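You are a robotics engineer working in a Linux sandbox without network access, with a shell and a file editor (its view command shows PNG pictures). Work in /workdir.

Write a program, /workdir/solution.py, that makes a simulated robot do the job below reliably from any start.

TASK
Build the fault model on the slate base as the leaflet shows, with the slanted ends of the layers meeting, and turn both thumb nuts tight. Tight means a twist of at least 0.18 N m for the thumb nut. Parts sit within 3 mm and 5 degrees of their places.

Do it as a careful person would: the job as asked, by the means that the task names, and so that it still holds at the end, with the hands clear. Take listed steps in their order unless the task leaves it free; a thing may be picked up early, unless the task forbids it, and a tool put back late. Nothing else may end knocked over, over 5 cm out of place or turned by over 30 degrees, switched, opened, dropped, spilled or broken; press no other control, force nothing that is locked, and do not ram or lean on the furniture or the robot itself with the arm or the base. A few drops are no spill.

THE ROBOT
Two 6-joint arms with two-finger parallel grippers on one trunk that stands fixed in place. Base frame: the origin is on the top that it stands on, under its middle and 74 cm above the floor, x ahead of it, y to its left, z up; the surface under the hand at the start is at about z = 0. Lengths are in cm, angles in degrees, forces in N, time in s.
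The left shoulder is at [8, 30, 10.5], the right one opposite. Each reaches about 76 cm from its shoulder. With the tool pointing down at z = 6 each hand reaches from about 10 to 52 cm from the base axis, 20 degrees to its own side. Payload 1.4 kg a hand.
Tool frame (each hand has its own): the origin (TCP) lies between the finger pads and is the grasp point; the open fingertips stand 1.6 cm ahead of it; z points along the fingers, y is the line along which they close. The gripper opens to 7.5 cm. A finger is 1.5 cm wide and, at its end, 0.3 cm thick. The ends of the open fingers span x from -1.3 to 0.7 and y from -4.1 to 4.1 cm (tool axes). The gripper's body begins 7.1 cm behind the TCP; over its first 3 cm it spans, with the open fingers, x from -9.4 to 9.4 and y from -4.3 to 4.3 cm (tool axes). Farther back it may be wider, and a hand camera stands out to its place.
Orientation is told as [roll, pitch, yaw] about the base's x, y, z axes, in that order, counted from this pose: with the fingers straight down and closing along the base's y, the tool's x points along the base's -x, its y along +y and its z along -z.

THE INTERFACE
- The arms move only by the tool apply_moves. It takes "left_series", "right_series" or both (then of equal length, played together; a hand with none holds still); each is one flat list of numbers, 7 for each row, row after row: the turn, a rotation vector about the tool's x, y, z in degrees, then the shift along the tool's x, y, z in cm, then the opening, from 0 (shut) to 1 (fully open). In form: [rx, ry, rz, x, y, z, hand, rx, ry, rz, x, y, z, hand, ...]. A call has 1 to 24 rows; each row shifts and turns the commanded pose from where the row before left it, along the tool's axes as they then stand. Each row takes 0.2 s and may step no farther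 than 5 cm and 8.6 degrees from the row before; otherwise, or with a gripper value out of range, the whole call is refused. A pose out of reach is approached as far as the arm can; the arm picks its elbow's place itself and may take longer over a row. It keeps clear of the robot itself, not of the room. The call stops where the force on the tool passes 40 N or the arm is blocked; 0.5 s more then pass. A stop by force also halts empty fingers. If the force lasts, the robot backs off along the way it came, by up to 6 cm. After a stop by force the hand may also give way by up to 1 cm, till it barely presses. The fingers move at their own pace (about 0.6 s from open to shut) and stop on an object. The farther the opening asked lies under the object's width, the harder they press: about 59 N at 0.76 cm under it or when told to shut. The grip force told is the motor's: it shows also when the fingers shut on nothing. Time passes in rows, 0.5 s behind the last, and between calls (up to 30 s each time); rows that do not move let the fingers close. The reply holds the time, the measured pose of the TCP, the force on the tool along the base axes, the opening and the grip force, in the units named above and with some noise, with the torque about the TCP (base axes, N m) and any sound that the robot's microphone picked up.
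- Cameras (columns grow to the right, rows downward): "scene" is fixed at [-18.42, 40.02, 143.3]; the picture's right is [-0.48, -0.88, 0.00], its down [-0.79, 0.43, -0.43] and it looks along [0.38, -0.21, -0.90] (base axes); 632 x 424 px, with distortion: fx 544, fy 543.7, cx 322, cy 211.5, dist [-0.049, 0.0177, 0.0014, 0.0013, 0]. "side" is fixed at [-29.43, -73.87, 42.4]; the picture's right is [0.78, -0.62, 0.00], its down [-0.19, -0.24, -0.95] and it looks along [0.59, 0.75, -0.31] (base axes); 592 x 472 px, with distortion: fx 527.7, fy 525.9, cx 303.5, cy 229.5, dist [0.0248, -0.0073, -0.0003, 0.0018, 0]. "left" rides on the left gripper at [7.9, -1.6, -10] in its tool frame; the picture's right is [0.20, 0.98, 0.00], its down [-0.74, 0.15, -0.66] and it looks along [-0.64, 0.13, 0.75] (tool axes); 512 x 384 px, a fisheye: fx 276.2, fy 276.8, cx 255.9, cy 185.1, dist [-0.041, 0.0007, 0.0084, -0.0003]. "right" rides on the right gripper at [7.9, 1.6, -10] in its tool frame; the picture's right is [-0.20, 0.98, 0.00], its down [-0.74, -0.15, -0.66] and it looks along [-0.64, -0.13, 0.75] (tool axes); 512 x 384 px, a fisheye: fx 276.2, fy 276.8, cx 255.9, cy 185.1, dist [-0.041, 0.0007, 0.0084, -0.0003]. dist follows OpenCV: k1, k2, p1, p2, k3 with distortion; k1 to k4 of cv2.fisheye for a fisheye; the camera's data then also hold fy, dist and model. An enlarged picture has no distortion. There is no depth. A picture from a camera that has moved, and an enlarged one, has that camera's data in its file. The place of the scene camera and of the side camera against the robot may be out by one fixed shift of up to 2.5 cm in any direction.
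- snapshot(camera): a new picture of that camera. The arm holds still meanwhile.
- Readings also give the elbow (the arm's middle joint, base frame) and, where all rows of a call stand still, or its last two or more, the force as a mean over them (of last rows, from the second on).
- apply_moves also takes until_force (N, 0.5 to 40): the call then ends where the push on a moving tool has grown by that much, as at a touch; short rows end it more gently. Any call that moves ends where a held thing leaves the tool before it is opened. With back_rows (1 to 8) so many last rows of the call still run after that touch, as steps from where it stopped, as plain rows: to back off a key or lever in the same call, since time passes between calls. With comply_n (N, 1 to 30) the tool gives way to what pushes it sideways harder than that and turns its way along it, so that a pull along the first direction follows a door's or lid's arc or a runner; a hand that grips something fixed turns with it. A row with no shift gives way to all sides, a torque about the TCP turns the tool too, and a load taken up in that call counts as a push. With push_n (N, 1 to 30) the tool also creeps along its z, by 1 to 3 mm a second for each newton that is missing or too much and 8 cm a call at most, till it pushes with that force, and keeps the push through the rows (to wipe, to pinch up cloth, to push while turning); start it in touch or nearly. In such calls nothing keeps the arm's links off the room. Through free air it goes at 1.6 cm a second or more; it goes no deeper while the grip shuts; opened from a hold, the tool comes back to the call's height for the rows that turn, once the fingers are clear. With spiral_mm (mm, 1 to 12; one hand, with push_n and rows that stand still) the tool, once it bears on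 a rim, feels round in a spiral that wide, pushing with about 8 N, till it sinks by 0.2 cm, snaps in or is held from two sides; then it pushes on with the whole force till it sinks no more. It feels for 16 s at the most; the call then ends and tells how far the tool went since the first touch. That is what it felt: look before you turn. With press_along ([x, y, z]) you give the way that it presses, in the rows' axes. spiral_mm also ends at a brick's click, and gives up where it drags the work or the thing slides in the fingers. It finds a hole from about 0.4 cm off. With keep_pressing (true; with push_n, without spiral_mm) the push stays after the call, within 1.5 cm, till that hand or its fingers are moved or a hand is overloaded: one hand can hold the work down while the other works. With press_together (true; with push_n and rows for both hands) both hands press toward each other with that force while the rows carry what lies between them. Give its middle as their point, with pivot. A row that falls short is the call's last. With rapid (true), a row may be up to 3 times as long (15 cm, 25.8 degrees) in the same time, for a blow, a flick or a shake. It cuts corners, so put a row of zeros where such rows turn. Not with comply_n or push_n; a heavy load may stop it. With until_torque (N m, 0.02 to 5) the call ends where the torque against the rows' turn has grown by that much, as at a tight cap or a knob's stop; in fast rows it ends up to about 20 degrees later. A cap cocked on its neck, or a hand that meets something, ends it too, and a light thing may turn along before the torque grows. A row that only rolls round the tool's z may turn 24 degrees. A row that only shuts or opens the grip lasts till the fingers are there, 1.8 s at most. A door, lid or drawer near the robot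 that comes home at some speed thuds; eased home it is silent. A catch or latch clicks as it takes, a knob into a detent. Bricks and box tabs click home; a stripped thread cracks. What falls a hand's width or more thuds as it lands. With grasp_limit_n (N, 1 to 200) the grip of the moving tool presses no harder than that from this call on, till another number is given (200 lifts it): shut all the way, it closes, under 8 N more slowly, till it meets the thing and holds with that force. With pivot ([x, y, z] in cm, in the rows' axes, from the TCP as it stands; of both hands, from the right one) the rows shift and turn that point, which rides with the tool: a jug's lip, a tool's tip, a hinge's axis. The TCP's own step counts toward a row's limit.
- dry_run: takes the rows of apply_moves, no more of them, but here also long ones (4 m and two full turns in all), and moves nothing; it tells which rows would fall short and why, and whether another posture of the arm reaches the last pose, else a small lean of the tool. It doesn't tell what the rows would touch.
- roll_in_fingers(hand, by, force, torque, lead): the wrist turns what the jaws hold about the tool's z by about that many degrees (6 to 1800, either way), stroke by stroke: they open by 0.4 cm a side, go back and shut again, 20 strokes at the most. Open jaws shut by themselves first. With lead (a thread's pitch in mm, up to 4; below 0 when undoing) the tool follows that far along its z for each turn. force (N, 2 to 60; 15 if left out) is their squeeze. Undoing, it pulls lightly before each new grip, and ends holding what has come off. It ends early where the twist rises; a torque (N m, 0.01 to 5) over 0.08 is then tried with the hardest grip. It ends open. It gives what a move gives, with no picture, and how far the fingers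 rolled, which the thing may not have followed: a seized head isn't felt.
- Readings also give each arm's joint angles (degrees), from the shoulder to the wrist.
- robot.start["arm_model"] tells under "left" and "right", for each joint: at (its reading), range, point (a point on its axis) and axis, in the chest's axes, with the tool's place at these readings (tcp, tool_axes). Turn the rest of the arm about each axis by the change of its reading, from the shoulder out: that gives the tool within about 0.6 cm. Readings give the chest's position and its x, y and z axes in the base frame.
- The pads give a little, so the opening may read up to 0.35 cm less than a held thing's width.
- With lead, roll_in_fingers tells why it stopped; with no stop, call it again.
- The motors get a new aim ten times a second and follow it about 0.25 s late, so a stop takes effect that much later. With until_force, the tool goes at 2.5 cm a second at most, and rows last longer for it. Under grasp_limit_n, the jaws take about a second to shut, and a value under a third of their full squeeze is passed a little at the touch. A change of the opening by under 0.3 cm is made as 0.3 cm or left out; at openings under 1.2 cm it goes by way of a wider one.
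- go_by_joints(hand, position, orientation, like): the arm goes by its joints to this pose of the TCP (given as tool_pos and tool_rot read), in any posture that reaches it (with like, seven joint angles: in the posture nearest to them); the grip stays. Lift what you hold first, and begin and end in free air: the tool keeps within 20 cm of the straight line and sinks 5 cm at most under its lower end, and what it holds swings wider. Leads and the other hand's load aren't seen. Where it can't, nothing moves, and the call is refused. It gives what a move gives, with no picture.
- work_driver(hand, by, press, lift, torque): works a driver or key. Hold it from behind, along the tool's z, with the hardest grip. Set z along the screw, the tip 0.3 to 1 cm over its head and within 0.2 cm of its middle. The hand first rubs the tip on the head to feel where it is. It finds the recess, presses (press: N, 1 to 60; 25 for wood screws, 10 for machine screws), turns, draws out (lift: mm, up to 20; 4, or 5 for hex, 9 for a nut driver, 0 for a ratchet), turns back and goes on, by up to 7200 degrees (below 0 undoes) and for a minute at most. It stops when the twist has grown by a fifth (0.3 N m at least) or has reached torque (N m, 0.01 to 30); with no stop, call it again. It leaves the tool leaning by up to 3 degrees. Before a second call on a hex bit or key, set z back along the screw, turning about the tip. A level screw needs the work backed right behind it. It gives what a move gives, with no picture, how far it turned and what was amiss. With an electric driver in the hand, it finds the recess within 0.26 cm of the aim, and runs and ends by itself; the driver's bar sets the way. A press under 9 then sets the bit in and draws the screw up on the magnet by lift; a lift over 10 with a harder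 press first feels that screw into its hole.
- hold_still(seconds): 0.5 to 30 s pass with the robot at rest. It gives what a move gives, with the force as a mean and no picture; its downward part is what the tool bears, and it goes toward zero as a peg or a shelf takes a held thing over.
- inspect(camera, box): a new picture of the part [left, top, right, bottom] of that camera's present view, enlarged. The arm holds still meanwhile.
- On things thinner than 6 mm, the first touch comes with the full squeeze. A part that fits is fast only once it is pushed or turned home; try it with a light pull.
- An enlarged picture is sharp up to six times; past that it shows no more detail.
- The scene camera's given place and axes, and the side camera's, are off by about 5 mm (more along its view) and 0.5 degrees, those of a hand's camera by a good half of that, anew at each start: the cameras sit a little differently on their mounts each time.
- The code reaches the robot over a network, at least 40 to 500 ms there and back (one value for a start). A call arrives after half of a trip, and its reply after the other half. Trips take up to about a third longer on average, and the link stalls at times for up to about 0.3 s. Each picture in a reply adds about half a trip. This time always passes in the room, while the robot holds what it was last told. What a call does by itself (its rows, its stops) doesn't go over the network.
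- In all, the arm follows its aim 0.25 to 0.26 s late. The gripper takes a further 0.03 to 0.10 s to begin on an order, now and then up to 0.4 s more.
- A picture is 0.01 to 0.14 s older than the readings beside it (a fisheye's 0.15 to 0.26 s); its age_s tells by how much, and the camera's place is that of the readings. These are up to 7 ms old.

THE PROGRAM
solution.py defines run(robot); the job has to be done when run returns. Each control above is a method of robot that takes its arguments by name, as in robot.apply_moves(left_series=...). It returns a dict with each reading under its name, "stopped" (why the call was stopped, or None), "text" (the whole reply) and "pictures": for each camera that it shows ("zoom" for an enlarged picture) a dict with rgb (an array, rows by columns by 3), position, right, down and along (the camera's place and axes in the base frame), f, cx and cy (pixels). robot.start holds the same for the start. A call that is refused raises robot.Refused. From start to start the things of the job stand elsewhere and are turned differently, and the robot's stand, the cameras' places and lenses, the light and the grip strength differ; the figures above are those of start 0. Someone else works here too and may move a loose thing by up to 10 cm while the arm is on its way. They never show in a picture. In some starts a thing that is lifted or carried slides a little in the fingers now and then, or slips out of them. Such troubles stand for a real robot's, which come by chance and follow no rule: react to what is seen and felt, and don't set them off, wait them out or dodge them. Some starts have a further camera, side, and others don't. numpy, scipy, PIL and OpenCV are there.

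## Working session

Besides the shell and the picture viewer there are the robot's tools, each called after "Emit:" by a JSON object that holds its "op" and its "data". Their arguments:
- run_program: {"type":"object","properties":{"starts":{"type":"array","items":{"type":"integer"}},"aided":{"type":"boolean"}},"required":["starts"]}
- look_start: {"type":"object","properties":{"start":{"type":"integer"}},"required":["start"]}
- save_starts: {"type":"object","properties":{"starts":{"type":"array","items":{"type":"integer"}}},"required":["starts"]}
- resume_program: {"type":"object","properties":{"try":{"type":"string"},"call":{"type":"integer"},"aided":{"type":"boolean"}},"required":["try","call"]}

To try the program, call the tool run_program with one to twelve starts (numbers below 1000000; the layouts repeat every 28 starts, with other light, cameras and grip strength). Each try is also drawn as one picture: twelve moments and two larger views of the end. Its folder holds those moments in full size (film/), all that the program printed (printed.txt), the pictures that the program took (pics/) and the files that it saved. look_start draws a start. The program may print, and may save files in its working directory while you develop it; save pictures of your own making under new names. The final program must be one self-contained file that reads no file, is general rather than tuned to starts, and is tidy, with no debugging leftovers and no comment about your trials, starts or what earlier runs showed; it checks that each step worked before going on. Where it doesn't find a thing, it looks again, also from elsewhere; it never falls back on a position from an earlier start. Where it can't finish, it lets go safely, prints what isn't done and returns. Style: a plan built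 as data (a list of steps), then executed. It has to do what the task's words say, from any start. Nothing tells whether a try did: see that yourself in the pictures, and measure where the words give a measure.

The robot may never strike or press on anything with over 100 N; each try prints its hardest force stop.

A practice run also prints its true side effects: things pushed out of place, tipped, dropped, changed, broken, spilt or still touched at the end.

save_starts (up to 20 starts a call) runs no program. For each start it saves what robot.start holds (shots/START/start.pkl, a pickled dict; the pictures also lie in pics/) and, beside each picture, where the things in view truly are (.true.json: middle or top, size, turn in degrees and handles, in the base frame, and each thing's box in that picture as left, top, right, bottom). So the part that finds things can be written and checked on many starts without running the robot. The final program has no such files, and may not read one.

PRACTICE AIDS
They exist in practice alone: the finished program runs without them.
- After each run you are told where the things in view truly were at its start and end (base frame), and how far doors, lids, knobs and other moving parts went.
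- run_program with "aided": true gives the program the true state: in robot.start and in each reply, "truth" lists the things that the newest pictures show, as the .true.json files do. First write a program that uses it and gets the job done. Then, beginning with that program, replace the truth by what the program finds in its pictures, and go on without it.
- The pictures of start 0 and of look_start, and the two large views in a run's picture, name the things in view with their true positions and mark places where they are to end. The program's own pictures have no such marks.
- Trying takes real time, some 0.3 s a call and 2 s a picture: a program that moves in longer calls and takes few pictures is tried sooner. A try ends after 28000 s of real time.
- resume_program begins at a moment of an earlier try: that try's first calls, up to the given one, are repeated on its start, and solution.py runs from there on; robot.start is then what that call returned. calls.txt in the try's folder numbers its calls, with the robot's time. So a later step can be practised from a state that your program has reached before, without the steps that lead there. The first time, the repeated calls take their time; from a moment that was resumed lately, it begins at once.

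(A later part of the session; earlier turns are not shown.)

```bash
cd /workdir && cat src/c_shapes.py src/d_fit.py src/e_room.py
```

```text
# ---------------------------------------------------------------- the kit
# The base's frame lies on the table under its middle, x along the rods, the label toward -y.
# A layer's frame lies on its underside at the inner hole, x toward its square end.

SLATE_TOP = 2.2
SLATE_OUTLINE = ((13.46, 5.945, 0.2), (13.435, 5.915, 2.15))
INNER_ROD, OUTER_ROD = 5.2, 9.0
INNER_TOP, OUTER_TOP = 13.4, 12.6
ROD_RADIUS = 0.29
WIDTH = 4.6
SQUARE_END = 5.3
HOLE_RADIUS = 0.375
SLANT = math.tan(math.radians(25))
FAULT_GAP = 0.08
THICKNESS = {"pink": 2.4, "red": 1.6, "black": 1.3, "blue": 1.6, "cream": 2.0, "yellow": 2.4, "green": 1.3}
STACKS = {-1: ("pink", "red", "black", "blue", "cream", "green"),
          1: ("red", "black", "blue", "cream", "yellow", "green")}
MODEL_TOP = SLATE_TOP + sum(THICKNESS[colour] for colour in STACKS[1])
NUT_RADIUS, NUT_FACE, NUT_HOLE, NUT_BOSS, NUT_HEIGHT = 1.3, 1.18, 0.325, 0.52, 1.45
FINGER_REACH, FINGER_HALF = 1.6, 0.65


def grasp_pose(along, lift, lean, way=1):
    """The tool's pose in a thing's frame, with the fingertips at along and lift.

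    The camera is on the side of way * x, and the hand leans toward it.
    """
    return (shift(along, 0, lift + FINGER_HALF * abs(math.sin(math.radians(lean)))) @ turn(z=90 + 90 * way)
            @ pose(DOWN) @ turn(y=-lean) @ shift(z=-FINGER_REACH))


class Solid:
    """The convex hull of some points."""

    def __init__(self, corners):
        self.corners = np.array(corners, float)
        self.planes = np.unique(np.round(ConvexHull(self.corners).equations, 5) + 0.0, axis=0)

    def height(self, points):
        """How far points lie outside the nearest face; below zero inside."""
        return (points @ self.planes[:, :3].T + self.planes[:, 3]).max(-1)

    def hides(self, eye, points, grow=0.0):
        start = self.planes[:, :3] @ eye + self.planes[:, 3] - grow
        slope = (points - eye) @ self.planes[:, :3].T
        slope = np.where(np.abs(slope) < 1e-9, 1e-9, slope)
        t = -start / slope
        enter = np.where(slope < 0, t, 0).max(1)
        return enter < np.where(slope > 0, t, 1).min(1)

    def edges(self):
        on = np.abs(self.corners @ self.planes[:, :3].T + self.planes[:, 3]) < 1e-3
        pairs = itertools.combinations(range(len(self.corners)), 2)
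        return [(self.corners[i], self.corners[j], self.planes[on[i] & on[j]])
                for i, j in pairs if (on[i] & on[j]).sum() == 2]


def box(x, y, z):
    return Solid(list(itertools.product(x, y, z)))


def line_marks(a, b, step, weight=1.0):
    """Rows of point, direction and weight along a straight edge."""
    a, b = np.asarray(a, float), np.asarray(b, float)
    length = np.linalg.norm(b - a)
    n = max(1, int(length / step))
    t = (np.arange(n)[:, None] + 0.75) / (n + 0.5)
    return np.hstack([a + t * (b - a), np.tile(np.r_[(b - a) / length, weight], (n, 1))])


def arc_marks(centre, radius, n, weight=1.0, middle=0.0, span=2 * np.pi):
    a = middle + span * ((np.arange(n) + 0.5) / n - 0.5)
    c, s, o = np.cos(a), np.sin(a), np.zeros(n)
    return np.c_[centre[0] + radius * c, centre[1] + radius * s, centre[2] + o, -s, c, o, o + weight]


def flank_marks(eye, x, lower, upper, step, weight=1.0):
    """Both outlines of an upright cone or cylinder; lower and upper are (radius, height)."""
    toward = math.atan2(eye[1], eye[0] - x)
    half = math.acos(min(0.9, lower[0] / max(math.hypot(eye[1], eye[0] - x), 1e-6)))
    return [line_marks(*[(x + r * math.cos(a), r * math.sin(a), z) for r, z in (lower, upper)], step, weight)
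            for a in (toward - half, toward + half)]


class Block:
    """A flat-faced thing that is seen by its edges."""

    has_ends = True

    def __init__(self, solid):
        self.solid, self.solids = solid, [solid]
        self.edges = solid.edges()
        points = np.vstack([solid.corners] + [line_marks(a, b, 1.5)[:, :3] for a, b, _ in self.edges])
        self.balls = np.c_[points, np.zeros(len(points))]

    def outline(self, eye, step):
        marks = []
        for a, b, planes in self.edges:
            facing = (planes[:, :3] @ eye + planes[:, 3]) / np.linalg.norm(eye - (a + b) / 2)
            if facing.max() > 0.04:
                marks.append(line_marks(a, b, step, 0.6 if facing.min() > 0.04 else 1.0))
        return marks


class Layer(Block):
    """One stratum; side is -1 for the leaflet's left block and 1 for its right one."""

    clear, width, apertures = 0.7, WIDTH, (7.2, 6.0)

    def __init__(self, side, level):
        self.side, self.level, self.colour = side, level, STACKS[side][level]
        self.name = "%s %s layer" % ("left" if side < 0 else "right", self.colour)
        self.top = THICKNESS[self.colour]
        self.floor = SLATE_TOP + sum(THICKNESS[colour] for colour in STACKS[side][:level])
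        middle = (SLATE_TOP + MODEL_TOP) / 2
        ends = [FAULT_GAP - INNER_ROD + side * SLANT * (middle - self.floor - z) for z in (0, self.top)]
        profile = [(ends[0], 0), (ends[1], self.top), (SQUARE_END, self.top), (SQUARE_END, 0)]
        super().__init__(Solid([(x, y, z) for x, z in profile for y in (-WIDTH / 2, WIDTH / 2)]))
        self.ends = ends
        self.middle = np.array([(min(ends) + SQUARE_END) / 2, 0, self.top / 2])
        self.seat = flat(side * INNER_ROD, 0, 0 if side > 0 else 180, self.floor)

    def carrying_grasps(self):
        return [grasp_pose(self.middle[0] + way * along, self.top / 5, lean, way)
                for along in (0, 2, -2) for lean in (15, 0, 30, 45, -15, -30) for way in (1, -1)]

    def holes(self, eye):
        z = self.top if eye[2] > self.top else 0.0
        return [arc_marks((x, 0, z), HOLE_RADIUS, 12, 1.5) for x in (0, OUTER_ROD - INNER_ROD)]

    def marks(self, eye, step):
        return np.vstack(self.outline(eye, step) + self.holes(eye))


class Base(Block):
    """The slate with its four rods."""

    name, colour = "slate base", "slate"
    top, clear = SLATE_TOP, 0.55
    middle = np.array([0, 0, SLATE_TOP / 2])

    def __init__(self):
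        super().__init__(Solid([(u * x, v * y, z) for x, y, z in SLATE_OUTLINE for u in (-1, 1) for v in (-1, 1)]))
        self.solids += [box((side * x - 0.3, side * x + 0.3), (-0.3, 0.3), (0, top)) for side in (-1, 1)
                        for x, top in ((INNER_ROD, INNER_TOP), (OUTER_ROD, OUTER_TOP))]

    def rods(self, eye, step):
        marks = []
        for x, top, cone, tip in ((INNER_ROD, INNER_TOP, 0.1, 0.2), (OUTER_ROD, OUTER_TOP, 0.45, 0.13)):
            for side in (-1, 1):
                marks += flank_marks(eye, side * x, (ROD_RADIUS, SLATE_TOP), (ROD_RADIUS, top - cone), step, 0.5)
                away = math.atan2(-eye[1], side * x - eye[0])
                marks.append(arc_marks((side * x, 0, top - 0.05), tip, 3, 1.0, away, 2.4))
                marks.append(arc_marks((side * x, 0, SLATE_TOP), ROD_RADIUS, 3, 0.7, away + np.pi, 2.4))
        return marks

    def marks(self, eye, step):
        return np.vstack(self.outline(eye, step) + self.rods(eye, step))


class Stud:
    """The threaded end of an inner rod, in the base's frame."""

    has_ends, clear = False, 0.55

    def __init__(self, side):
        self.middle = np.array([side * INNER_ROD, 0, INNER_TOP])

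    def marks(self, eye, step):
        x = self.middle[0]
        flanks = flank_marks(eye, x, (ROD_RADIUS, MODEL_TOP + 0.15), (ROD_RADIUS, INNER_TOP - 0.1), step / 1.5)
        return np.vstack(flanks + [arc_marks(self.middle, 0.2, 16)])


class Nut:
    """A knurled disc on a boss; its frame lies under the boss."""

    name, colour = "thumb nut", "brass"
    has_ends = False
    top, clear, width, apertures = NUT_HEIGHT, 0.6, 2 * NUT_RADIUS, (5.0, 4.0)
    middle = np.array([0, 0, (NUT_BOSS + NUT_HEIGHT) / 2])

    def __init__(self):
        rims = np.vstack([arc_marks((0, 0, z), NUT_RADIUS, 12)[:, :3] for z in (0, NUT_HEIGHT)])
        self.solid = Solid(rims)
        self.solids = [self.solid]
        self.balls = np.c_[rims, np.zeros(len(rims))]

    def carrying_grasps(self):
        return [turn(z=heading) @ grasp_pose(-0.1, 0.3, lean) for lean in (20, 0, 40, -20) for heading in range(0, 360, 30)]

    def marks(self, eye, step):
        toward, n = math.atan2(eye[1], eye[0]), int(np.clip(8 / step, 16, 60))
        face, hole = (0, 0, NUT_HEIGHT), arc_marks((0, 0, NUT_HEIGHT), NUT_HOLE, n // 2, 1.0)
        if step < 0.25:
            return np.vstack([arc_marks(face, NUT_FACE, n), hole, arc_marks((0, 0, NUT_BOSS), NUT_RADIUS - 0.06, n // 4, 0.3, toward, 2.4)])
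        rim = (0, 0, NUT_HEIGHT - 0.07)
        marks = [hole, arc_marks(rim, NUT_RADIUS - 0.05, n // 2, 1.0, toward + np.pi, np.pi)]
        if np.hypot(*eye[:2]) > 0.15 * eye[2]:
            marks += flank_marks(eye, 0, (NUT_RADIUS, NUT_BOSS), (NUT_RADIUS, NUT_HEIGHT - 0.1), step)
        return np.vstack(marks + [arc_marks((0, 0, NUT_BOSS), NUT_RADIUS - 0.05, n // 2, 0.8, toward, 2.8)])


class Leaflet:
    """A board that leans back from its front edge, at -y."""

    name, colour = "leaflet", "paper"
    has_ends = True
    FACE = np.array([(-21, -9.65, 0), (21, -9.65, 0), (21, 4.5, 26.5), (-21, 4.5, 26.5)])
    middle = FACE.mean(0)

    def __init__(self):
        self.solid = Solid(np.vstack([self.FACE, [(-21, 9.65, 0), (21, 9.65, 0)]]))
        self.solids = [self.solid]

    def marks(self, eye, step):
        return np.vstack([line_marks(a, b, step) for a, b in zip(self.FACE, np.roll(self.FACE, 1, 0))])
# ---------------------------------------------------------------- fitting outlines to pictures


def nudge(d):
    """The pose of a small turn (degrees) and shift."""
    return pose(rot(d[:3]), d[3:])


def offset(A, B):
    D = inv(A) @ B
    return np.r_[rotvec(D), D[:3, 3]]


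def adjoint(T):
    """Carries a small turn and shift out of frame T."""
    R, A = T[:3, :3], np.zeros((6, 6))
    A[:3, :3] = A[3:, 3:] = R
    A[3:, :3] = np.cross(np.eye(3), T[:3, 3]) @ R * (np.pi / 180)
    return A


def leeway(*deviations):
    """The covariance of independent turns about, and shifts along, a frame's axes."""
    return np.diag(np.square(deviations))


def sample(image, pixels):
    pixels = np.asarray(pixels, np.float32)
    return cv2.remap(image, pixels[..., 0], pixels[..., 1], cv2.INTER_LINEAR, borderMode=cv2.BORDER_REPLICATE)


def in_picture(view, pixels, border=3):
    x, y = pixels[..., 0], pixels[..., 1]
    inside = (x > border) & (y > border) & (x < view.width - 1 - border) & (y < view.height - 1 - border)
    if view.model == "fisheye":
        inside &= np.hypot(x - view.width / 2, y - view.height / 2) < 0.53 * view.width
    return inside


def visible_marks(view, shape, T, blockers, spacing):
    """Marks on the edges of a shape at pose T (camera frame) that no blocker hides."""
    eye = inv(T)[:3, 3]
    step = spacing * np.linalg.norm(eye - shape.middle) / view.f[0]
    marks = shape.marks(eye, step)
    points = apply(T, marks[:, :3])
    keep = in_picture(view, view.pixels(points)) & (points[:, 2] > 1)
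    for solid, at, grow in blockers:
        back = inv(at)
        keep &= ~solid.hides(back[:3, 3], apply(back, points), grow)
    return marks[keep]


def marks_in_view(view, marks, T):
    pixels = view.pixels(apply(T, marks[:, :3]))
    along = view.pixels(apply(T, marks[:, :3] + 0.02 * marks[:, 3:6])) - pixels
    along /= np.maximum(np.linalg.norm(along, axis=1, keepdims=True), 1e-9)
    return pixels, along, along[:, ::-1] * (1, -1)


def find_steps(view, pixels, along, normal, reach, blur):
    """The steps in colour across each mark: their distances from it and their weights."""
    pad = int(4 * blur) + 2
    s = np.arange(-reach - pad, reach + pad + 0.1, 0.5)
    grid = pixels[:, None] + s[None, :, None] * normal[:, None]
    profile = np.mean([sample(view.levels, grid + t * blur * along[:, None]) for t in (-1.5, -0.5, 0.5, 1.5)], 0)
    sharp, broad = (ndimage.gaussian_filter1d(profile, k * blur, axis=1, order=1) * blur * n
                    for k, n in ((1.2, 5.0), (4.0, 10.0)))
    slope = np.linalg.norm(sharp, axis=2)
    left, mid, right = slope[:, :-2], slope[:, 1:-1], slope[:, 2:]
    peak = (mid > left) & (mid >= right) & (np.abs(s[1:-1]) <= reach)
    where = s[1:-1] + 0.25 * (left - right) / np.minimum(left - 2 * mid + right, -1e-6)
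    sharp, broad = (np.linalg.norm(g / (profile + 30), axis=2)[:, 1:-1] for g in (sharp, broad))
    power = np.sqrt(sharp * np.minimum(broad, 2 * sharp)) * peak
    best = np.argsort(-power, axis=1)[:, :5]
    power = np.take_along_axis(power, best, 1)
    return np.take_along_axis(where, best, 1) * (power > 0), power ** 2 / (power ** 2 + 0.12 ** 2)


class Fit:
    """A pose in the camera's frame, what the picture tells about it, and the share of edges found.

    T respects the prior pose; free is where the picture alone would put it.
    """

    def __init__(self, T, free=None, information=None, score=0.0, count=0):
        self.T, self.free, self.information, self.score, self.count = T, free, information, score, count


def fit_edges(view, shape, T, prior, covariance, reach, blockers, blur):
    """Move a shape from pose T (camera frame) till its edges lie on those in the picture."""
    stiff = np.linalg.inv(covariance)
    fine = 0.8 * blur
    widths = [max(fine, w) for w in (reach / 1.5, reach / 2.5, reach / 4.5)] + [1.3 * fine, fine]
    for stage, width in enumerate(widths):
        marks = visible_marks(view, shape, T, blockers, 5 * blur)
        if len(marks) < 8:
            return Fit(T)
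        pixels, along, normal = marks_in_view(view, marks, T)
        where, weight = find_steps(view, pixels, along, normal, max(reach if stage == 0 else 2.5 * width, 2.5), blur)
        J = np.stack([((view.pixels(apply(T @ nudge(d), marks[:, :3])) - pixels) * normal).sum(1) / 0.01
                      for d in 0.01 * np.eye(6)], 1)
        away, d = offset(prior, T), np.zeros(6)
        for _ in range(5):
            miss = where - (J @ d)[:, None]
            pull = weight * np.exp(-0.5 * (miss / width) ** 2)
            total = pull.sum(1)
            w = marks[:, 6] * total / (total + 0.3) / width ** 2
            information = J.T @ (J * w[:, None])
            aim = (pull * miss).sum(1) / np.maximum(total, 1e-9)
            d += np.linalg.solve(information + stiff, J.T @ (w * aim) - stiff @ (away + d))
        T = T @ nudge(d)
    found = (weight * np.exp(-0.5 * ((where - (J @ d)[:, None]) / (1.5 * fine)) ** 2)).max(1)
    free = T @ nudge(np.linalg.solve(information + leeway(*[0.3] * 3, *[1.0] * 3), stiff @ (away + d)))
    fit = Fit(T, free, information, float(np.average(found, weights=marks[:, 6])), len(marks))
    fit.marks, fit.found = marks, found  # dev
    return fit


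def edge_scores(view, marks, T, moves, blur):
    """How well the marks lie on edges for each move (camera frame) of the shape at pose T."""
    key = "tensor %.1f" % blur
    if not hasattr(view, key):
        smooth = cv2.GaussianBlur(np.log(view.levels + 30), (0, 0), blur)
        gx, gy = (cv2.Sobel(smooth, cv2.CV_32F, *d) * (0.3 * blur) for d in ((1, 0), (0, 1)))
        setattr(view, key, np.dstack([(gx * gx).sum(2), (gx * gy).sum(2), (gy * gy).sum(2)]))
    normal = marks_in_view(view, marks, T)[2]
    points = np.einsum("kij,nj->kni", moves[:, :3, :3], apply(T, marks[:, :3])) + moves[:, None, :3, 3]
    pixels = view.pixels(points)
    g = sample(getattr(view, key), pixels)
    nx, ny = normal.T
    across = g[..., 0] * nx * nx + 2 * g[..., 1] * nx * ny + g[..., 2] * ny * ny
    across = np.maximum(0, 3 * across - 2 * (g[..., 0] + g[..., 2]))
    return np.average(across / (across + 0.15 ** 2) * in_picture(view, pixels), axis=1, weights=marks[:, 6])


def search_edges(view, shape, T, span, swivel, blockers, blur, count=3):
    """The best few poses of a shape within span pixels and swivel degrees (about its z) of pose T."""
    pitch = 2.0 * blur
    shifts = np.arange(-span, span + 0.1, pitch)
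    centre = apply(T, shape.middle)
    right = np.cross((0, 1, 0), centre)
    right /= np.linalg.norm(right)
    down = np.cross(centre, right) / np.linalg.norm(centre)
    grid = np.stack(np.meshgrid(shifts, shifts, indexing="ij"), -1).reshape(-1, 2) / view.f[0]
    moves = np.tile(np.eye(4), (len(grid), 1, 1))
    moves[:, :3, :3] = Rotation.from_rotvec(grid[:, :1] * down + grid[:, 1:] * right).as_matrix()
    poses = [T @ shift(*shape.middle) @ turn(z=a) @ shift(*-shape.middle)
             for a in np.linspace(-swivel, swivel, 1 + 2 * int(np.ceil(swivel / 3.0)))]
    scores = np.zeros((len(poses), len(shifts), len(shifts)))
    for k, P in enumerate(poses):
        marks = visible_marks(view, shape, P, blockers, 8 * blur)
        if len(marks) >= 8:
            scores[k] = edge_scores(view, marks, P, moves, 1.6 * blur).reshape(scores.shape[1:])
    peaks = (scores * (scores == ndimage.maximum_filter(scores, 5))).ravel()
    return [moves[i % len(moves)] @ poses[i // len(moves)] for i in np.argsort(-peaks)[:count]]


def locate(view, shape, T, covariance, blockers=()):
    """The best fit of a shape that is expected at pose T (camera frame) with the given covariance."""
    centre = apply(T, shape.middle)
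    across = np.eye(3) - np.outer(centre, centre) / (centre @ centre)
    J = across @ T[:3, :3] @ adjoint(shift(*-shape.middle))[3:]
    scale = view.f[0] / np.linalg.norm(centre)
    span = 2.5 * scale * math.sqrt(np.linalg.eigvalsh(J @ covariance @ J.T)[-1])
    swivel = min(2.0 * math.sqrt(covariance[2, 2]), 15.0) if shape.has_ends else 0.0
    blur = view.blur
    starts = [(T, 2.5 * blur), (T, np.clip(span, 5 * blur, 9 * blur))]
    if span > 7 * blur or swivel > 3:
        starts += [(S, 6 * blur) for S in search_edges(view, shape, T, span, swivel, blockers, max(1.5 * blur, span / 24))]
    return max((fit_edges(view, shape, S, T, covariance, reach, blockers, blur) for S, reach in starts),
               key=lambda fit: fit.score)
# ---------------------------------------------------------------- the robot's shape

FULL_OPENING = 7.5
CAMERA = np.array([7.9, 1.6, -10.0])


class Balls:
    """A body made of balls, given as rows of x, y, z and radius."""

    def __init__(self, rows):
        self.centres, self.radii = rows[:, :3], rows[:, 3]

    def height(self, points):
        return (cdist(points, self.centres) - self.radii).min(1)

    def hides(self, eye, points, grow=0.0):
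        rays = points - eye
        length = np.linalg.norm(rays, axis=1, keepdims=True)
        along = rays / length @ (self.centres - eye).T
        nearest = np.clip(along, 0, length)
        beside = ((self.centres - eye) ** 2).sum(1) - 2 * along * nearest + nearest ** 2
        return (beside < (self.radii + grow) ** 2).any(1)


def chain(a, b, n):
    return np.linspace(np.array(a, float), np.array(b, float), n)


def moved(T, balls):
    """Balls carried to a pose, or to each of many."""
    centres = balls[:, :3] @ np.swapaxes(T[..., :3, :3], -1, -2) + T[..., None, :3, 3]
    return np.concatenate([centres, np.broadcast_to(balls[:, 3:], centres.shape[:-1] + (1,))], -1)


def hand_balls(opening):
    """Balls in the tool's frame that cover the fingers, body, motor and camera."""
    y = opening / 2
    finger = np.vstack([chain((0.35, y + 0.2, 1.3, 0.3), (0.0, y + 1.1, -6.0, 1.3), 7),
                        chain((-0.5, y + 0.2, 1.3, 0.3), (-4.0, y + 0.9, -5.0, 1.3), 6),
                        chain((-6.3, y + 1.0, -6.4, 1.3), (-8.5, y + 1.0, -6.8, 1.3), 2)])
    body = [(x, v, -8.3, 1.4) for x in np.linspace(-8.4, -0.3, 6) for v in (-3.2, -1.6, 0, 1.6, 3.2)]
    rest = [(-4.4, 0, -11.5, 3.3), (-4.4, 0, -15, 3.6), (-8, 0, -10.5, 2), (8.3, 1.6, -10.6, 1.8),
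            (8.3, -1.6, -10.6, 1.8)]
    return np.vstack([finger, finger * (1, -1, 1, 1), body, rest, chain((0, 0, -12, 1.2), (6, 0, -11.2, 1.6), 4)])


def hand_solids(opening):
    """The fingers and the gripper's body, as they block the hand camera's view."""
    outline = ((0.6, 1.6, 0.3), (-0.7, 1.6, 0.3), (0.9, -7, 2.3), (-6.6, -7, 2.3))
    fingers = [Solid([(x, side * (opening / 2 + t), z) for x, z, thick in outline for t in (0, thick)])
               for side in (-1, 1)]
    return fingers + [box((-9.4, 0.9), (-4.5, 4.5), (-20, -6.0))]


def link_balls(kin, frames):
    """Balls along the upper arm, forearm and wrist."""
    shoulder, elbow, bend, wrist = kin.points[1:5]
    links = (chain((*shoulder, 5.5), (*elbow, 5.5), 5), chain((*elbow + (6, 0, 6), 5), (*bend, 4.5), 5),
             np.array([(*wrist, 5.5)]))
    return np.concatenate([moved(frames[..., i + 1, :, :], balls) for i, balls in enumerate(links)], -2)


def column(*rings):
    """The hull of level rings, each given as x, y, z and radius."""
    return Solid(np.vstack([arc_marks(ring[:3], ring[3], 10)[:, :3] for ring in rings]))


def fixed_solids(feet):
    """The camera's mast, and the arms' feet with their plates."""
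    solids = [column((0, 0, 0, 5.7), (0, 0, 5, 5.7), (0, 0, 11, 3.7)), column((0, 0, 10, 2.9), (-22, 0, 60, 4.0))]
    for x, y, _ in feet:
        solids += [box((x - 3.8, x + 3.8), (y - 10.2, y + 10.2), (0, 0.4)), column((x, y, 0, 4.0), (x, y, 8, 4.0))]
    return solids


def clearance(balls, obstacles):
    """How far each ball keeps off the obstacles, which are pairs of a body and its pose."""
    least = np.full(len(balls), 99.0)
    for body, T in obstacles:
        least = np.minimum(least, body.height(apply(inv(T), balls[:, :3])))
    return least - balls[:, 3]
```

```bash
cd /workdir && cat src/f_calib.py src/g_arm.py
```

```text
# ---------------------------------------------------------------- what is not known exactly
# The cameras' places, the arms' true joint angles and the places of the things are estimated
# together from all sightings. The table's top is z = 0.


class Estimate:
    """All unknown numbers; the newest sightings are weighed anew each time, older ones are folded in."""

    WINDOW = 45

    def __init__(self):
        self.value, self.pull = np.zeros(0), np.zeros(0)
        self.information, self.covariance = np.zeros((0, 0)), np.zeros((0, 0))
        self.sightings, self.fresh = [], 0

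    def add(self, guess, deviation):
        index, variance = len(self.value) + np.arange(len(guess)), np.square(deviation)
        self.value, self.pull = np.r_[self.value, guess], np.r_[self.pull, guess / variance]
        self.information, self.covariance = (np.pad(M, (0, len(guess))) for M in (self.information, self.covariance))
        self.information[index, index], self.covariance[index, index] = 1 / variance, variance
        return index

    @staticmethod
    def predict(eye, spot):
        """A spot's pose in a camera's frame, and how it depends on which unknowns."""
        (C, by_eye), (W, by_spot) = eye.model(), spot.model()
        return inv(C) @ W, adjoint(inv(W)) @ np.c_[-by_eye, by_spot], np.r_[eye.index, spot.index]

    def expect(self, eye, spot):
        T, J, index = self.predict(eye, spot)
        return T, J @ self.covariance[np.ix_(index, index)] @ J.T + eye.jitter(T)

    def record(self, eye, spot, fit):
        information = np.linalg.solve(3 * np.eye(6) + fit.information @ eye.jitter(fit.T), fit.information)
        self.sightings.append((eye, spot, fit.free, (information + information.T) / 2))
        self.fresh += 1

    def weigh_in(self, sighting, H, b, trusted=False):
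        """Add a sighting to the normal equations; one that disagrees counts less."""
        eye, spot, seen, information = sighting
        T, J, index = self.predict(eye, spot)
        miss = offset(seen, T)
        JW = J.T @ information / (1.0 if trusted else 1 + miss @ information @ miss / 12)
        H[np.ix_(index, index)] += JW @ J
        b[index] += JW @ (J @ self.value[index] - miss)

    def solve(self):
        for stage in range(6):
            H, b = self.information.copy(), self.pull.copy()
            for age, sighting in enumerate(reversed(self.sightings)):
                self.weigh_in(sighting, H, b, stage == 0 and age < self.fresh)
            self.covariance = np.linalg.inv(H)
            before, self.value = self.value, self.covariance @ b
            if stage and np.abs(self.value - before).max() < 0.03:
                break
        self.fresh = 0
        while len(self.sightings) > self.WINDOW:
            self.weigh_in(self.sightings.pop(0), self.information, self.pull)


class Spot:
    """Where a thing rests, for as long as nobody moves it."""

    def __init__(self, estimate, T, slack, swivel):
        self.estimate = estimate
        self.index = estimate.add((T[0, 3], T[1, 3], yaw_of(T)), (slack, slack, swivel))
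        self.rest = inv(flat(*estimate.value[self.index])) @ T

    def model(self):
        x, y, yaw = self.estimate.value[self.index]
        return flat(x, y, yaw) @ self.rest, adjoint(shift(x, y))[:, [3, 4, 2]]


class Guess:
    """A pose that is only tried out."""

    index = np.zeros(0, int)

    def __init__(self, T):
        self.T = T

    def model(self):
        return self.T, np.zeros((6, 0))


def about(point, d):
    return shift(*point) @ nudge(d) @ shift(*-point)


class FixedEye:
    """The true pose of a picture from a fixed camera."""

    DEVIATION = (0.4, 0.4, 0.4, 1.4, 1.4, 1.4)

    def __init__(self, estimate, index, read):
        self.estimate, self.index, self.read = estimate, index, read

    def model(self):
        T = about(self.read[:3, 3], self.estimate.value[self.index]) @ self.read
        return T, adjoint(shift(*T[:3, 3]))

    @staticmethod
    def jitter(T):
        return leeway(0.15, 0.15, 0.15, 0.04, 0.04, 0.04)


class ArmModel:
    """How an arm truly stands at given motor angles: offsets, play, sag under its weight, foot, camera mount."""

    MASSES = np.array([1.3, 1.0, 0.45, 0.4, 0.7])
    GRIPPER_CENTRE = (-3.5, 0.0, -9.0)
    GIVE = (-0.13, 0.03, 0.05, 0.45, 0.65, 1.0)
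    DEVIATION = np.r_[(0.7, 1.0, 1.5, 3.0, 3.0, 3.0), (0.06, 0.04, 0.05, 0.25, 0.35, 0.6),
                      (0.7, 1.0, 0.3, 0.8, 0.8, 0.7), (0.25, 0.25, 0.25, 0.3, 0.3, 0.3)]

    def __init__(self, estimate, kin):
        self.estimate, self.kin = estimate, kin
        self.index = estimate.add(np.r_[np.zeros(6), self.GIVE, np.zeros(12)], self.DEVIATION)

    def errors(self):
        return self.estimate.value[self.index].reshape(4, 6)

    def stand(self):
        return about(self.kin.foot, self.errors()[2])

    def mount(self):
        return about(CAMERA * (1, 0, 1), self.errors()[3])

    def axes(self, frames):
        frames = np.array(frames)
        return (np.einsum("nij,nj->ni", frames[:, :3, :3], self.kin.AXES),
                np.einsum("nij,nj->ni", frames[:, :3, :3], self.kin.points) + frames[:, :3, 3])

    def loads(self, q, play):
        """What makes each joint give: the way the foot last turned, and gravity's torques in N m."""
        frames = self.kin.frames(q)
        axes, points = self.axes(frames)
        gripper = apply(frames[5] @ self.kin.home, self.GRIPPER_CENTRE)
        centres = np.vstack([(points[1:4] + points[2:5]) / 2, points[4], gripper])
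        levers = [self.MASSES[i:] @ (centres[i:] - points[i + 1]) for i in range(5)]
        return np.r_[play, (np.cross(levers, -0.0981 * UP) * axes[1:]).sum(1)]

    def true_joints(self, q, loads):
        offsets, give = self.errors()[:2]
        return q + offsets + give * loads

    def tool(self, q, play):
        return self.stand() @ self.kin.forward(self.true_joints(q, self.loads(q, play)))

    def motor_joints(self, T, play=0.0):
        """Motor angles that put the tool at a true pose, or None."""
        q = self.kin.inverse(inv(self.stand()) @ T)
        if q is None:
            return None
        offsets, give = self.errors()[:2]
        return q - offsets - give * self.loads(q - offsets, play)


class HandEye:
    """The true pose of a picture from a hand's camera."""

    def __init__(self, arm_model, q, play, read):
        self.arm, self.index, self.q = arm_model, arm_model.index, q
        self.loads = arm_model.loads(q, play)
        self.on_tool = inv(arm_model.kin.forward(q)) @ read

    def model(self):
        arm = self.arm
        stand = arm.stand()
        frames = stand @ np.array(arm.kin.frames(arm.true_joints(self.q, self.loads)))
        axes, points = arm.axes(frames)
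        joints = np.c_[axes, np.cross(points, axes) * (np.pi / 180)].T
        tool = frames[5] @ arm.kin.home
        J = np.c_[joints, joints * self.loads, adjoint(shift(*arm.kin.foot)), adjoint(tool @ shift(*CAMERA * (1, 0, 1)))]
        return tool @ arm.mount() @ self.on_tool, J

    @staticmethod
    def jitter(T):
        A = adjoint(inv(T))
        return A @ leeway(0.08, 0.08, 0.08, 0.03, 0.03, 0.03) @ A.T
# ---------------------------------------------------------------- moving an arm

SPARE = 1.5


class Trouble(Exception):
    """Something did not go as planned."""


def resample(path, step, swivel):
    """Poses along a path, step cm or swivel degrees apart, with a gentle start and end."""
    lengths = np.cumsum([0] + [max(d / step, a / swivel, 1e-6) for d, a in map(gap, path, path[1:])])
    paces = np.ones(max(1, math.ceil(lengths[-1])))
    if len(paces) > 2:
        paces = np.r_[0.5, paces[1:], 0.5]
    places = np.interp(np.cumsum(paces) / paces.sum() * lengths[-1], lengths, np.arange(len(path)))
    return [blend(path[k], path[k + 1], t - k) for t in places for k in [min(int(t), len(path) - 2)]]


class Arm:
    """One arm. Its poses are true poses in the table's frame unless they are called commands."""

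    def __init__(self, room, side):
        start = room.robot.start
        self.room, self.side = room, side
        self.kin = Kinematics(start["arm_model"][side], np.array(start["chest position"]))
        self.model = ArmModel(room.estimate, self.kin)
        self.outward = 1.0 if side == "left" else -1.0
        self.command = tool_pose(start, side)
        self.q, self.play = self.kin.inverse(self.command), 0.0
        self.aperture = FULL_OPENING
        self.trim = np.zeros(3)
        self.load = self.grasp = None

    @property
    def tool(self):
        return self.model.tool(self.q, self.play)

    @property
    def opening(self):
        return self.room.reading[self.side + "_opening"]

    def update(self, swings=()):
        """Take the new reading; the foot's play lies on the side that it last came from."""
        q = self.kin.inverse(tool_pose(self.room.reading, self.side))
        if q is None:
            q = self.kin.joints(self.room.reading[self.side + "_joint angles"])
        far = [swing for swing in (self.q[0], *swings) if abs(swing - q[0]) > 0.8]
        self.play = np.sign(q[0] - far[-1]) if far else np.clip(self.play + (q[0] - self.q[0]) / 0.13, -1, 1)
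        self.q = q

    # What the arm can reach

    def joints(self, T):
        q = self.kin.inverse(inv(self.model.stand()) @ T)
        return None if q is None else q - self.model.errors()[0]

    def margin(self, T):
        return self.kin.margin(self.joints(T))

    def eased(self, T, pivot=None, most=30.0, spare=SPARE):
        """T, leant outward about a pivot as little as the joints demand; None if that doesn't help."""
        if self.margin(T) >= spare:
            return T
        pivot = T[:3, 3] if pivot is None else pivot
        axis = np.cross(pivot - self.kin.foot, UP)

        def leant(angle):
            return about(pivot, np.r_[axis * angle / np.linalg.norm(axis), 0, 0, 0]) @ T

        low, high = 0.0, next((a for a in np.linspace(0, most, 5)[1:] if self.margin(leant(a)) >= spare), None)
        if high is None:
            return None
        while high - low > 0.1:
            half = (low + high) / 2
            low, high = (low, half) if self.margin(leant(half)) >= spare else (half, high)
        return leant(high)

    def balls(self):
        links = link_balls(self.kin, self.model.stand() @ self.kin.frames(self.q + self.model.errors()[0]))
        return np.vstack([links, moved(self.tool, hand_balls(self.opening))])

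    def cargo(self):
        """Balls in the tool's frame for the hand and what it holds."""
        if self.load is None:
            return hand_balls(self.aperture)
        return np.vstack([hand_balls(self.opening), moved(inv(self.grasp), self.load.shape.balls)])

    def room_at(self, postures, cargo, obstacles, table=True):
        """How far the arm keeps off everything in each of some postures."""
        frames = self.model.stand() @ self.kin.frames(np.array(postures) + self.model.errors()[0])
        links, hand = link_balls(self.kin, frames), moved(frames[:, 5] @ self.kin.home, cargo)
        own = np.linalg.norm(hand[:, :, None, :3] - links[:, None, :4, :3], axis=3) - hand[:, :, 3:] - links[:, None, :4, 3]
        balls = np.concatenate([links[:, 3:], hand], 1).reshape(-1, 4)
        least = clearance(balls, obstacles)
        if table:
            least = np.minimum(least, balls[:, 2] - balls[:, 3])
        return np.minimum(least.reshape(len(frames), -1).min(1), own.min((1, 2)) + 1.5)

    def leeways(self, poses, cargo, obstacles, table=True):
        return self.room_at([self.joints(T) for T in poses], cargo, obstacles, table)

    # Finding a way

    def polar(self, T):
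        """Bearing, radius and height about the arm's foot."""
        x, y = T[:2, 3] - self.kin.foot[:2]
        return math.degrees(math.atan2(y, x)), math.hypot(x, y), T[2, 3]

    def at_polar(self, bearing, radius, height, heading=0.0, lean=0.0, sway=0.0):
        return (flat(*self.kin.foot[:2], bearing) @ flat(radius, 0, heading, height)
                @ turn(y=lean) @ turn(x=sway) @ pose(DOWN))

    def poses(self, postures):
        return self.model.stand() @ self.kin.forward(np.array(postures) + self.model.errors()[0])

    @staticmethod
    def span(a, b):
        """About how far the hand goes between two postures."""
        return np.linalg.norm((b - a) * (0.7, 0.6, 0.6, 0.4, 0.35, 0.22), axis=-1)

    def route(self, goal, margin):
        """Postures on a free way to a pose; close to its ends the way may be as tight as they are."""
        cargo, obstacles = self.cargo(), self.room.obstacles(self)
        ends = [self.joints(self.tool), self.joints(goal)]
        if self.kin.margin(ends[1]) < 0:
            raise Trouble("the %s arm can't reach a pose" % self.side)
        ends[0] = self.q if ends[0] is None else ends[0]
        tight, ends = self.room_at(ends, cargo, obstacles) - 0.15, np.array(ends)
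        for wide, slope, effort in ((margin + 1, 0.3, 150), (margin, 0.15, 400), (margin / 2, 0.05, 1500)):
            def blocked(a, b):
                """None for a free move, else the postures up to where it is free."""
                postures = np.linspace(a, b, 2 + int(self.span(a, b) / 1.2))
                need = np.minimum((tight + slope * self.span(postures[:, None], ends)).min(1), wide)
                clear = np.r_[self.room_at(postures, cargo, obstacles) >= need, False]
                return postures[:np.argmin(clear)] if not clear[:-1].all() else None

            way = self.explore(ends, blocked, effort)
            if way:
                return self.shorten(way, blocked)
        raise Trouble("the %s arm has no free way" % self.side)

    def explore(self, ends, blocked, effort):
        """Grow a tree of free moves from either end till the two meet."""
        rng = np.random.default_rng(0)
        trees = [[[end]] for end in ends]
        low, high = self.kin.limits[:, 0] + SPARE, self.kin.limits[:, 1] - SPARE
        low[[2, 4]], high[4] = (SPARE - 62, -50), 50

        def grow(tree, aim):
            way = tree[int(np.argmin(self.span(np.array([way[-1] for way in tree]), aim)))]
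            part = blocked(way[-1], aim)
            if part is None or len(part) > 2:
                tree.append(way + [aim if part is None else part[-2]])
            return part is None

        aim = ends[0]
        for k in range(effort):
            mine, other = trees[k % 2], trees[1 - k % 2]
            count = len(mine)
            grow(mine, aim)
            if len(mine) > count and grow(other, mine[-1][-1]):
                return trees[0][-1] + trees[1][-1][-2::-1]
            t = rng.choice([0, 1, rng.uniform()])
            aim = ends[0] + t * (ends[1] - ends[0]) + rng.normal(0, 1, 6) * (1, 1, 1, 1, 0.6, 1.3) * rng.choice([8, 16, 30])
            aim = np.clip(aim, low, high)
        return None

    def shorten(self, way, blocked):
        """Leave out corners, and draw the others toward the straight way."""
        for share in (1.0, 0.5, 0.5, 0.3, 1.0):
            k = 1
            while k < len(way) - 1:
                a, corner, b = way[k - 1:k + 2]
                if blocked(a, b) is None:
                    del way[k]
                    continue
                t = self.span(a, corner) / (self.span(a, corner) + self.span(corner, b) + 1e-9)
                drawn = corner + share * (a + t * (b - a) - corner)
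                if share < 1 and blocked(a, drawn) is None and blocked(drawn, b) is None:
                    way[k] = drawn
                k += 1
        return way

    # Moving

    def rows(self, poses):
        """Rows for apply_moves, each with the command and the foot's angle that it leads to."""
        out, last = [], self.command
        for T in poses:
            q = self.model.motor_joints(T)
            if q is None:
                raise Trouble("the %s arm is too short for a move" % self.side)
            q = np.clip(q, self.kin.limits[:, 0] + 0.3, self.kin.limits[:, 1] - 0.3)
            first, aim = last, shift(*self.trim) @ self.kin.forward(q)
            distance, angle = gap(first, aim)
            n = max(1, math.ceil(max(distance / 4.9, angle / 8.5)))
            for k in range(1, n + 1):
                command = blend(first, aim, k / n)
                out.append(([*map(float, offset(last, command)), self.aperture / FULL_OPENING], command, q[0]))
                last = command
        return out

    def send(self, rows, **options):
        """Play rows; returns why they were stopped, or None."""
        for k in range(0, len(rows), 24):
            series, commands, swings = zip(*rows[k:k + 24])
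            self.room.reading = reply = self.room.robot.apply_moves(**{self.side + "_series": sum(series, [])}, **options)
            short = "out of reach" in reply["text"]
            stopped = reply["stopped"] or (short and "out of reach") or None
            self.command = tool_pose(reply, self.side) if stopped else commands[-1]
            for arm in self.room.arms:
                arm.update(swings if arm is self and not stopped else ())
            note_move(self, reply, stopped)  # dev
            if stopped:
                self.trim = np.zeros(3)
                return stopped
        return None

    def follow(self, poses, **options):
        stopped = self.send(self.rows(poses), **options)
        if stopped:
            raise Trouble("the %s arm was stopped: %s" % (self.side, stopped))

    def travel(self, goal, margin=2.0):
        self.trim = np.zeros(3)
        way = self.route(goal, margin)
        legs = [self.poses(np.linspace(a, b, 2 + int(self.span(a, b) / 1.5))) for a, b in zip(way, way[1:])]
        self.follow([T for leg in legs for T in resample(leg, 3.5 if self.load else 4.5, 7.5)])

    def line(self, goal, step=2.0):
        start = self.tool
        n = math.ceil(max(gap(start, goal)[0] / 1.5, 1))
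        self.follow(resample([blend(start, goal, k / n) for k in range(n + 1)], step, 3 * step))

    def settle(self, goal, across=0.06, upward=0.15, tries=5):
        """Trim the command till the tool has truly arrived, in spite of the joints' friction."""
        for _ in range(tries):
            miss = goal[:3, 3] - self.tool[:3, 3]
            if np.hypot(*miss[:2]) < across and abs(miss[2]) < upward:
                break
            if np.linalg.norm(miss) > 1.5:
                raise Trouble("the %s hand is held up" % self.side)
            self.trim = np.clip(self.trim + 0.8 * miss, -0.7, 0.7)
            self.follow([goal])

    def jaw_row(self, aperture):
        self.aperture = aperture
        return [([0.0] * 6 + [aperture / FULL_OPENING], self.command, self.q[0])]

    def set_jaws(self, aperture, **options):
        return self.send(self.jaw_row(aperture), **options)
```

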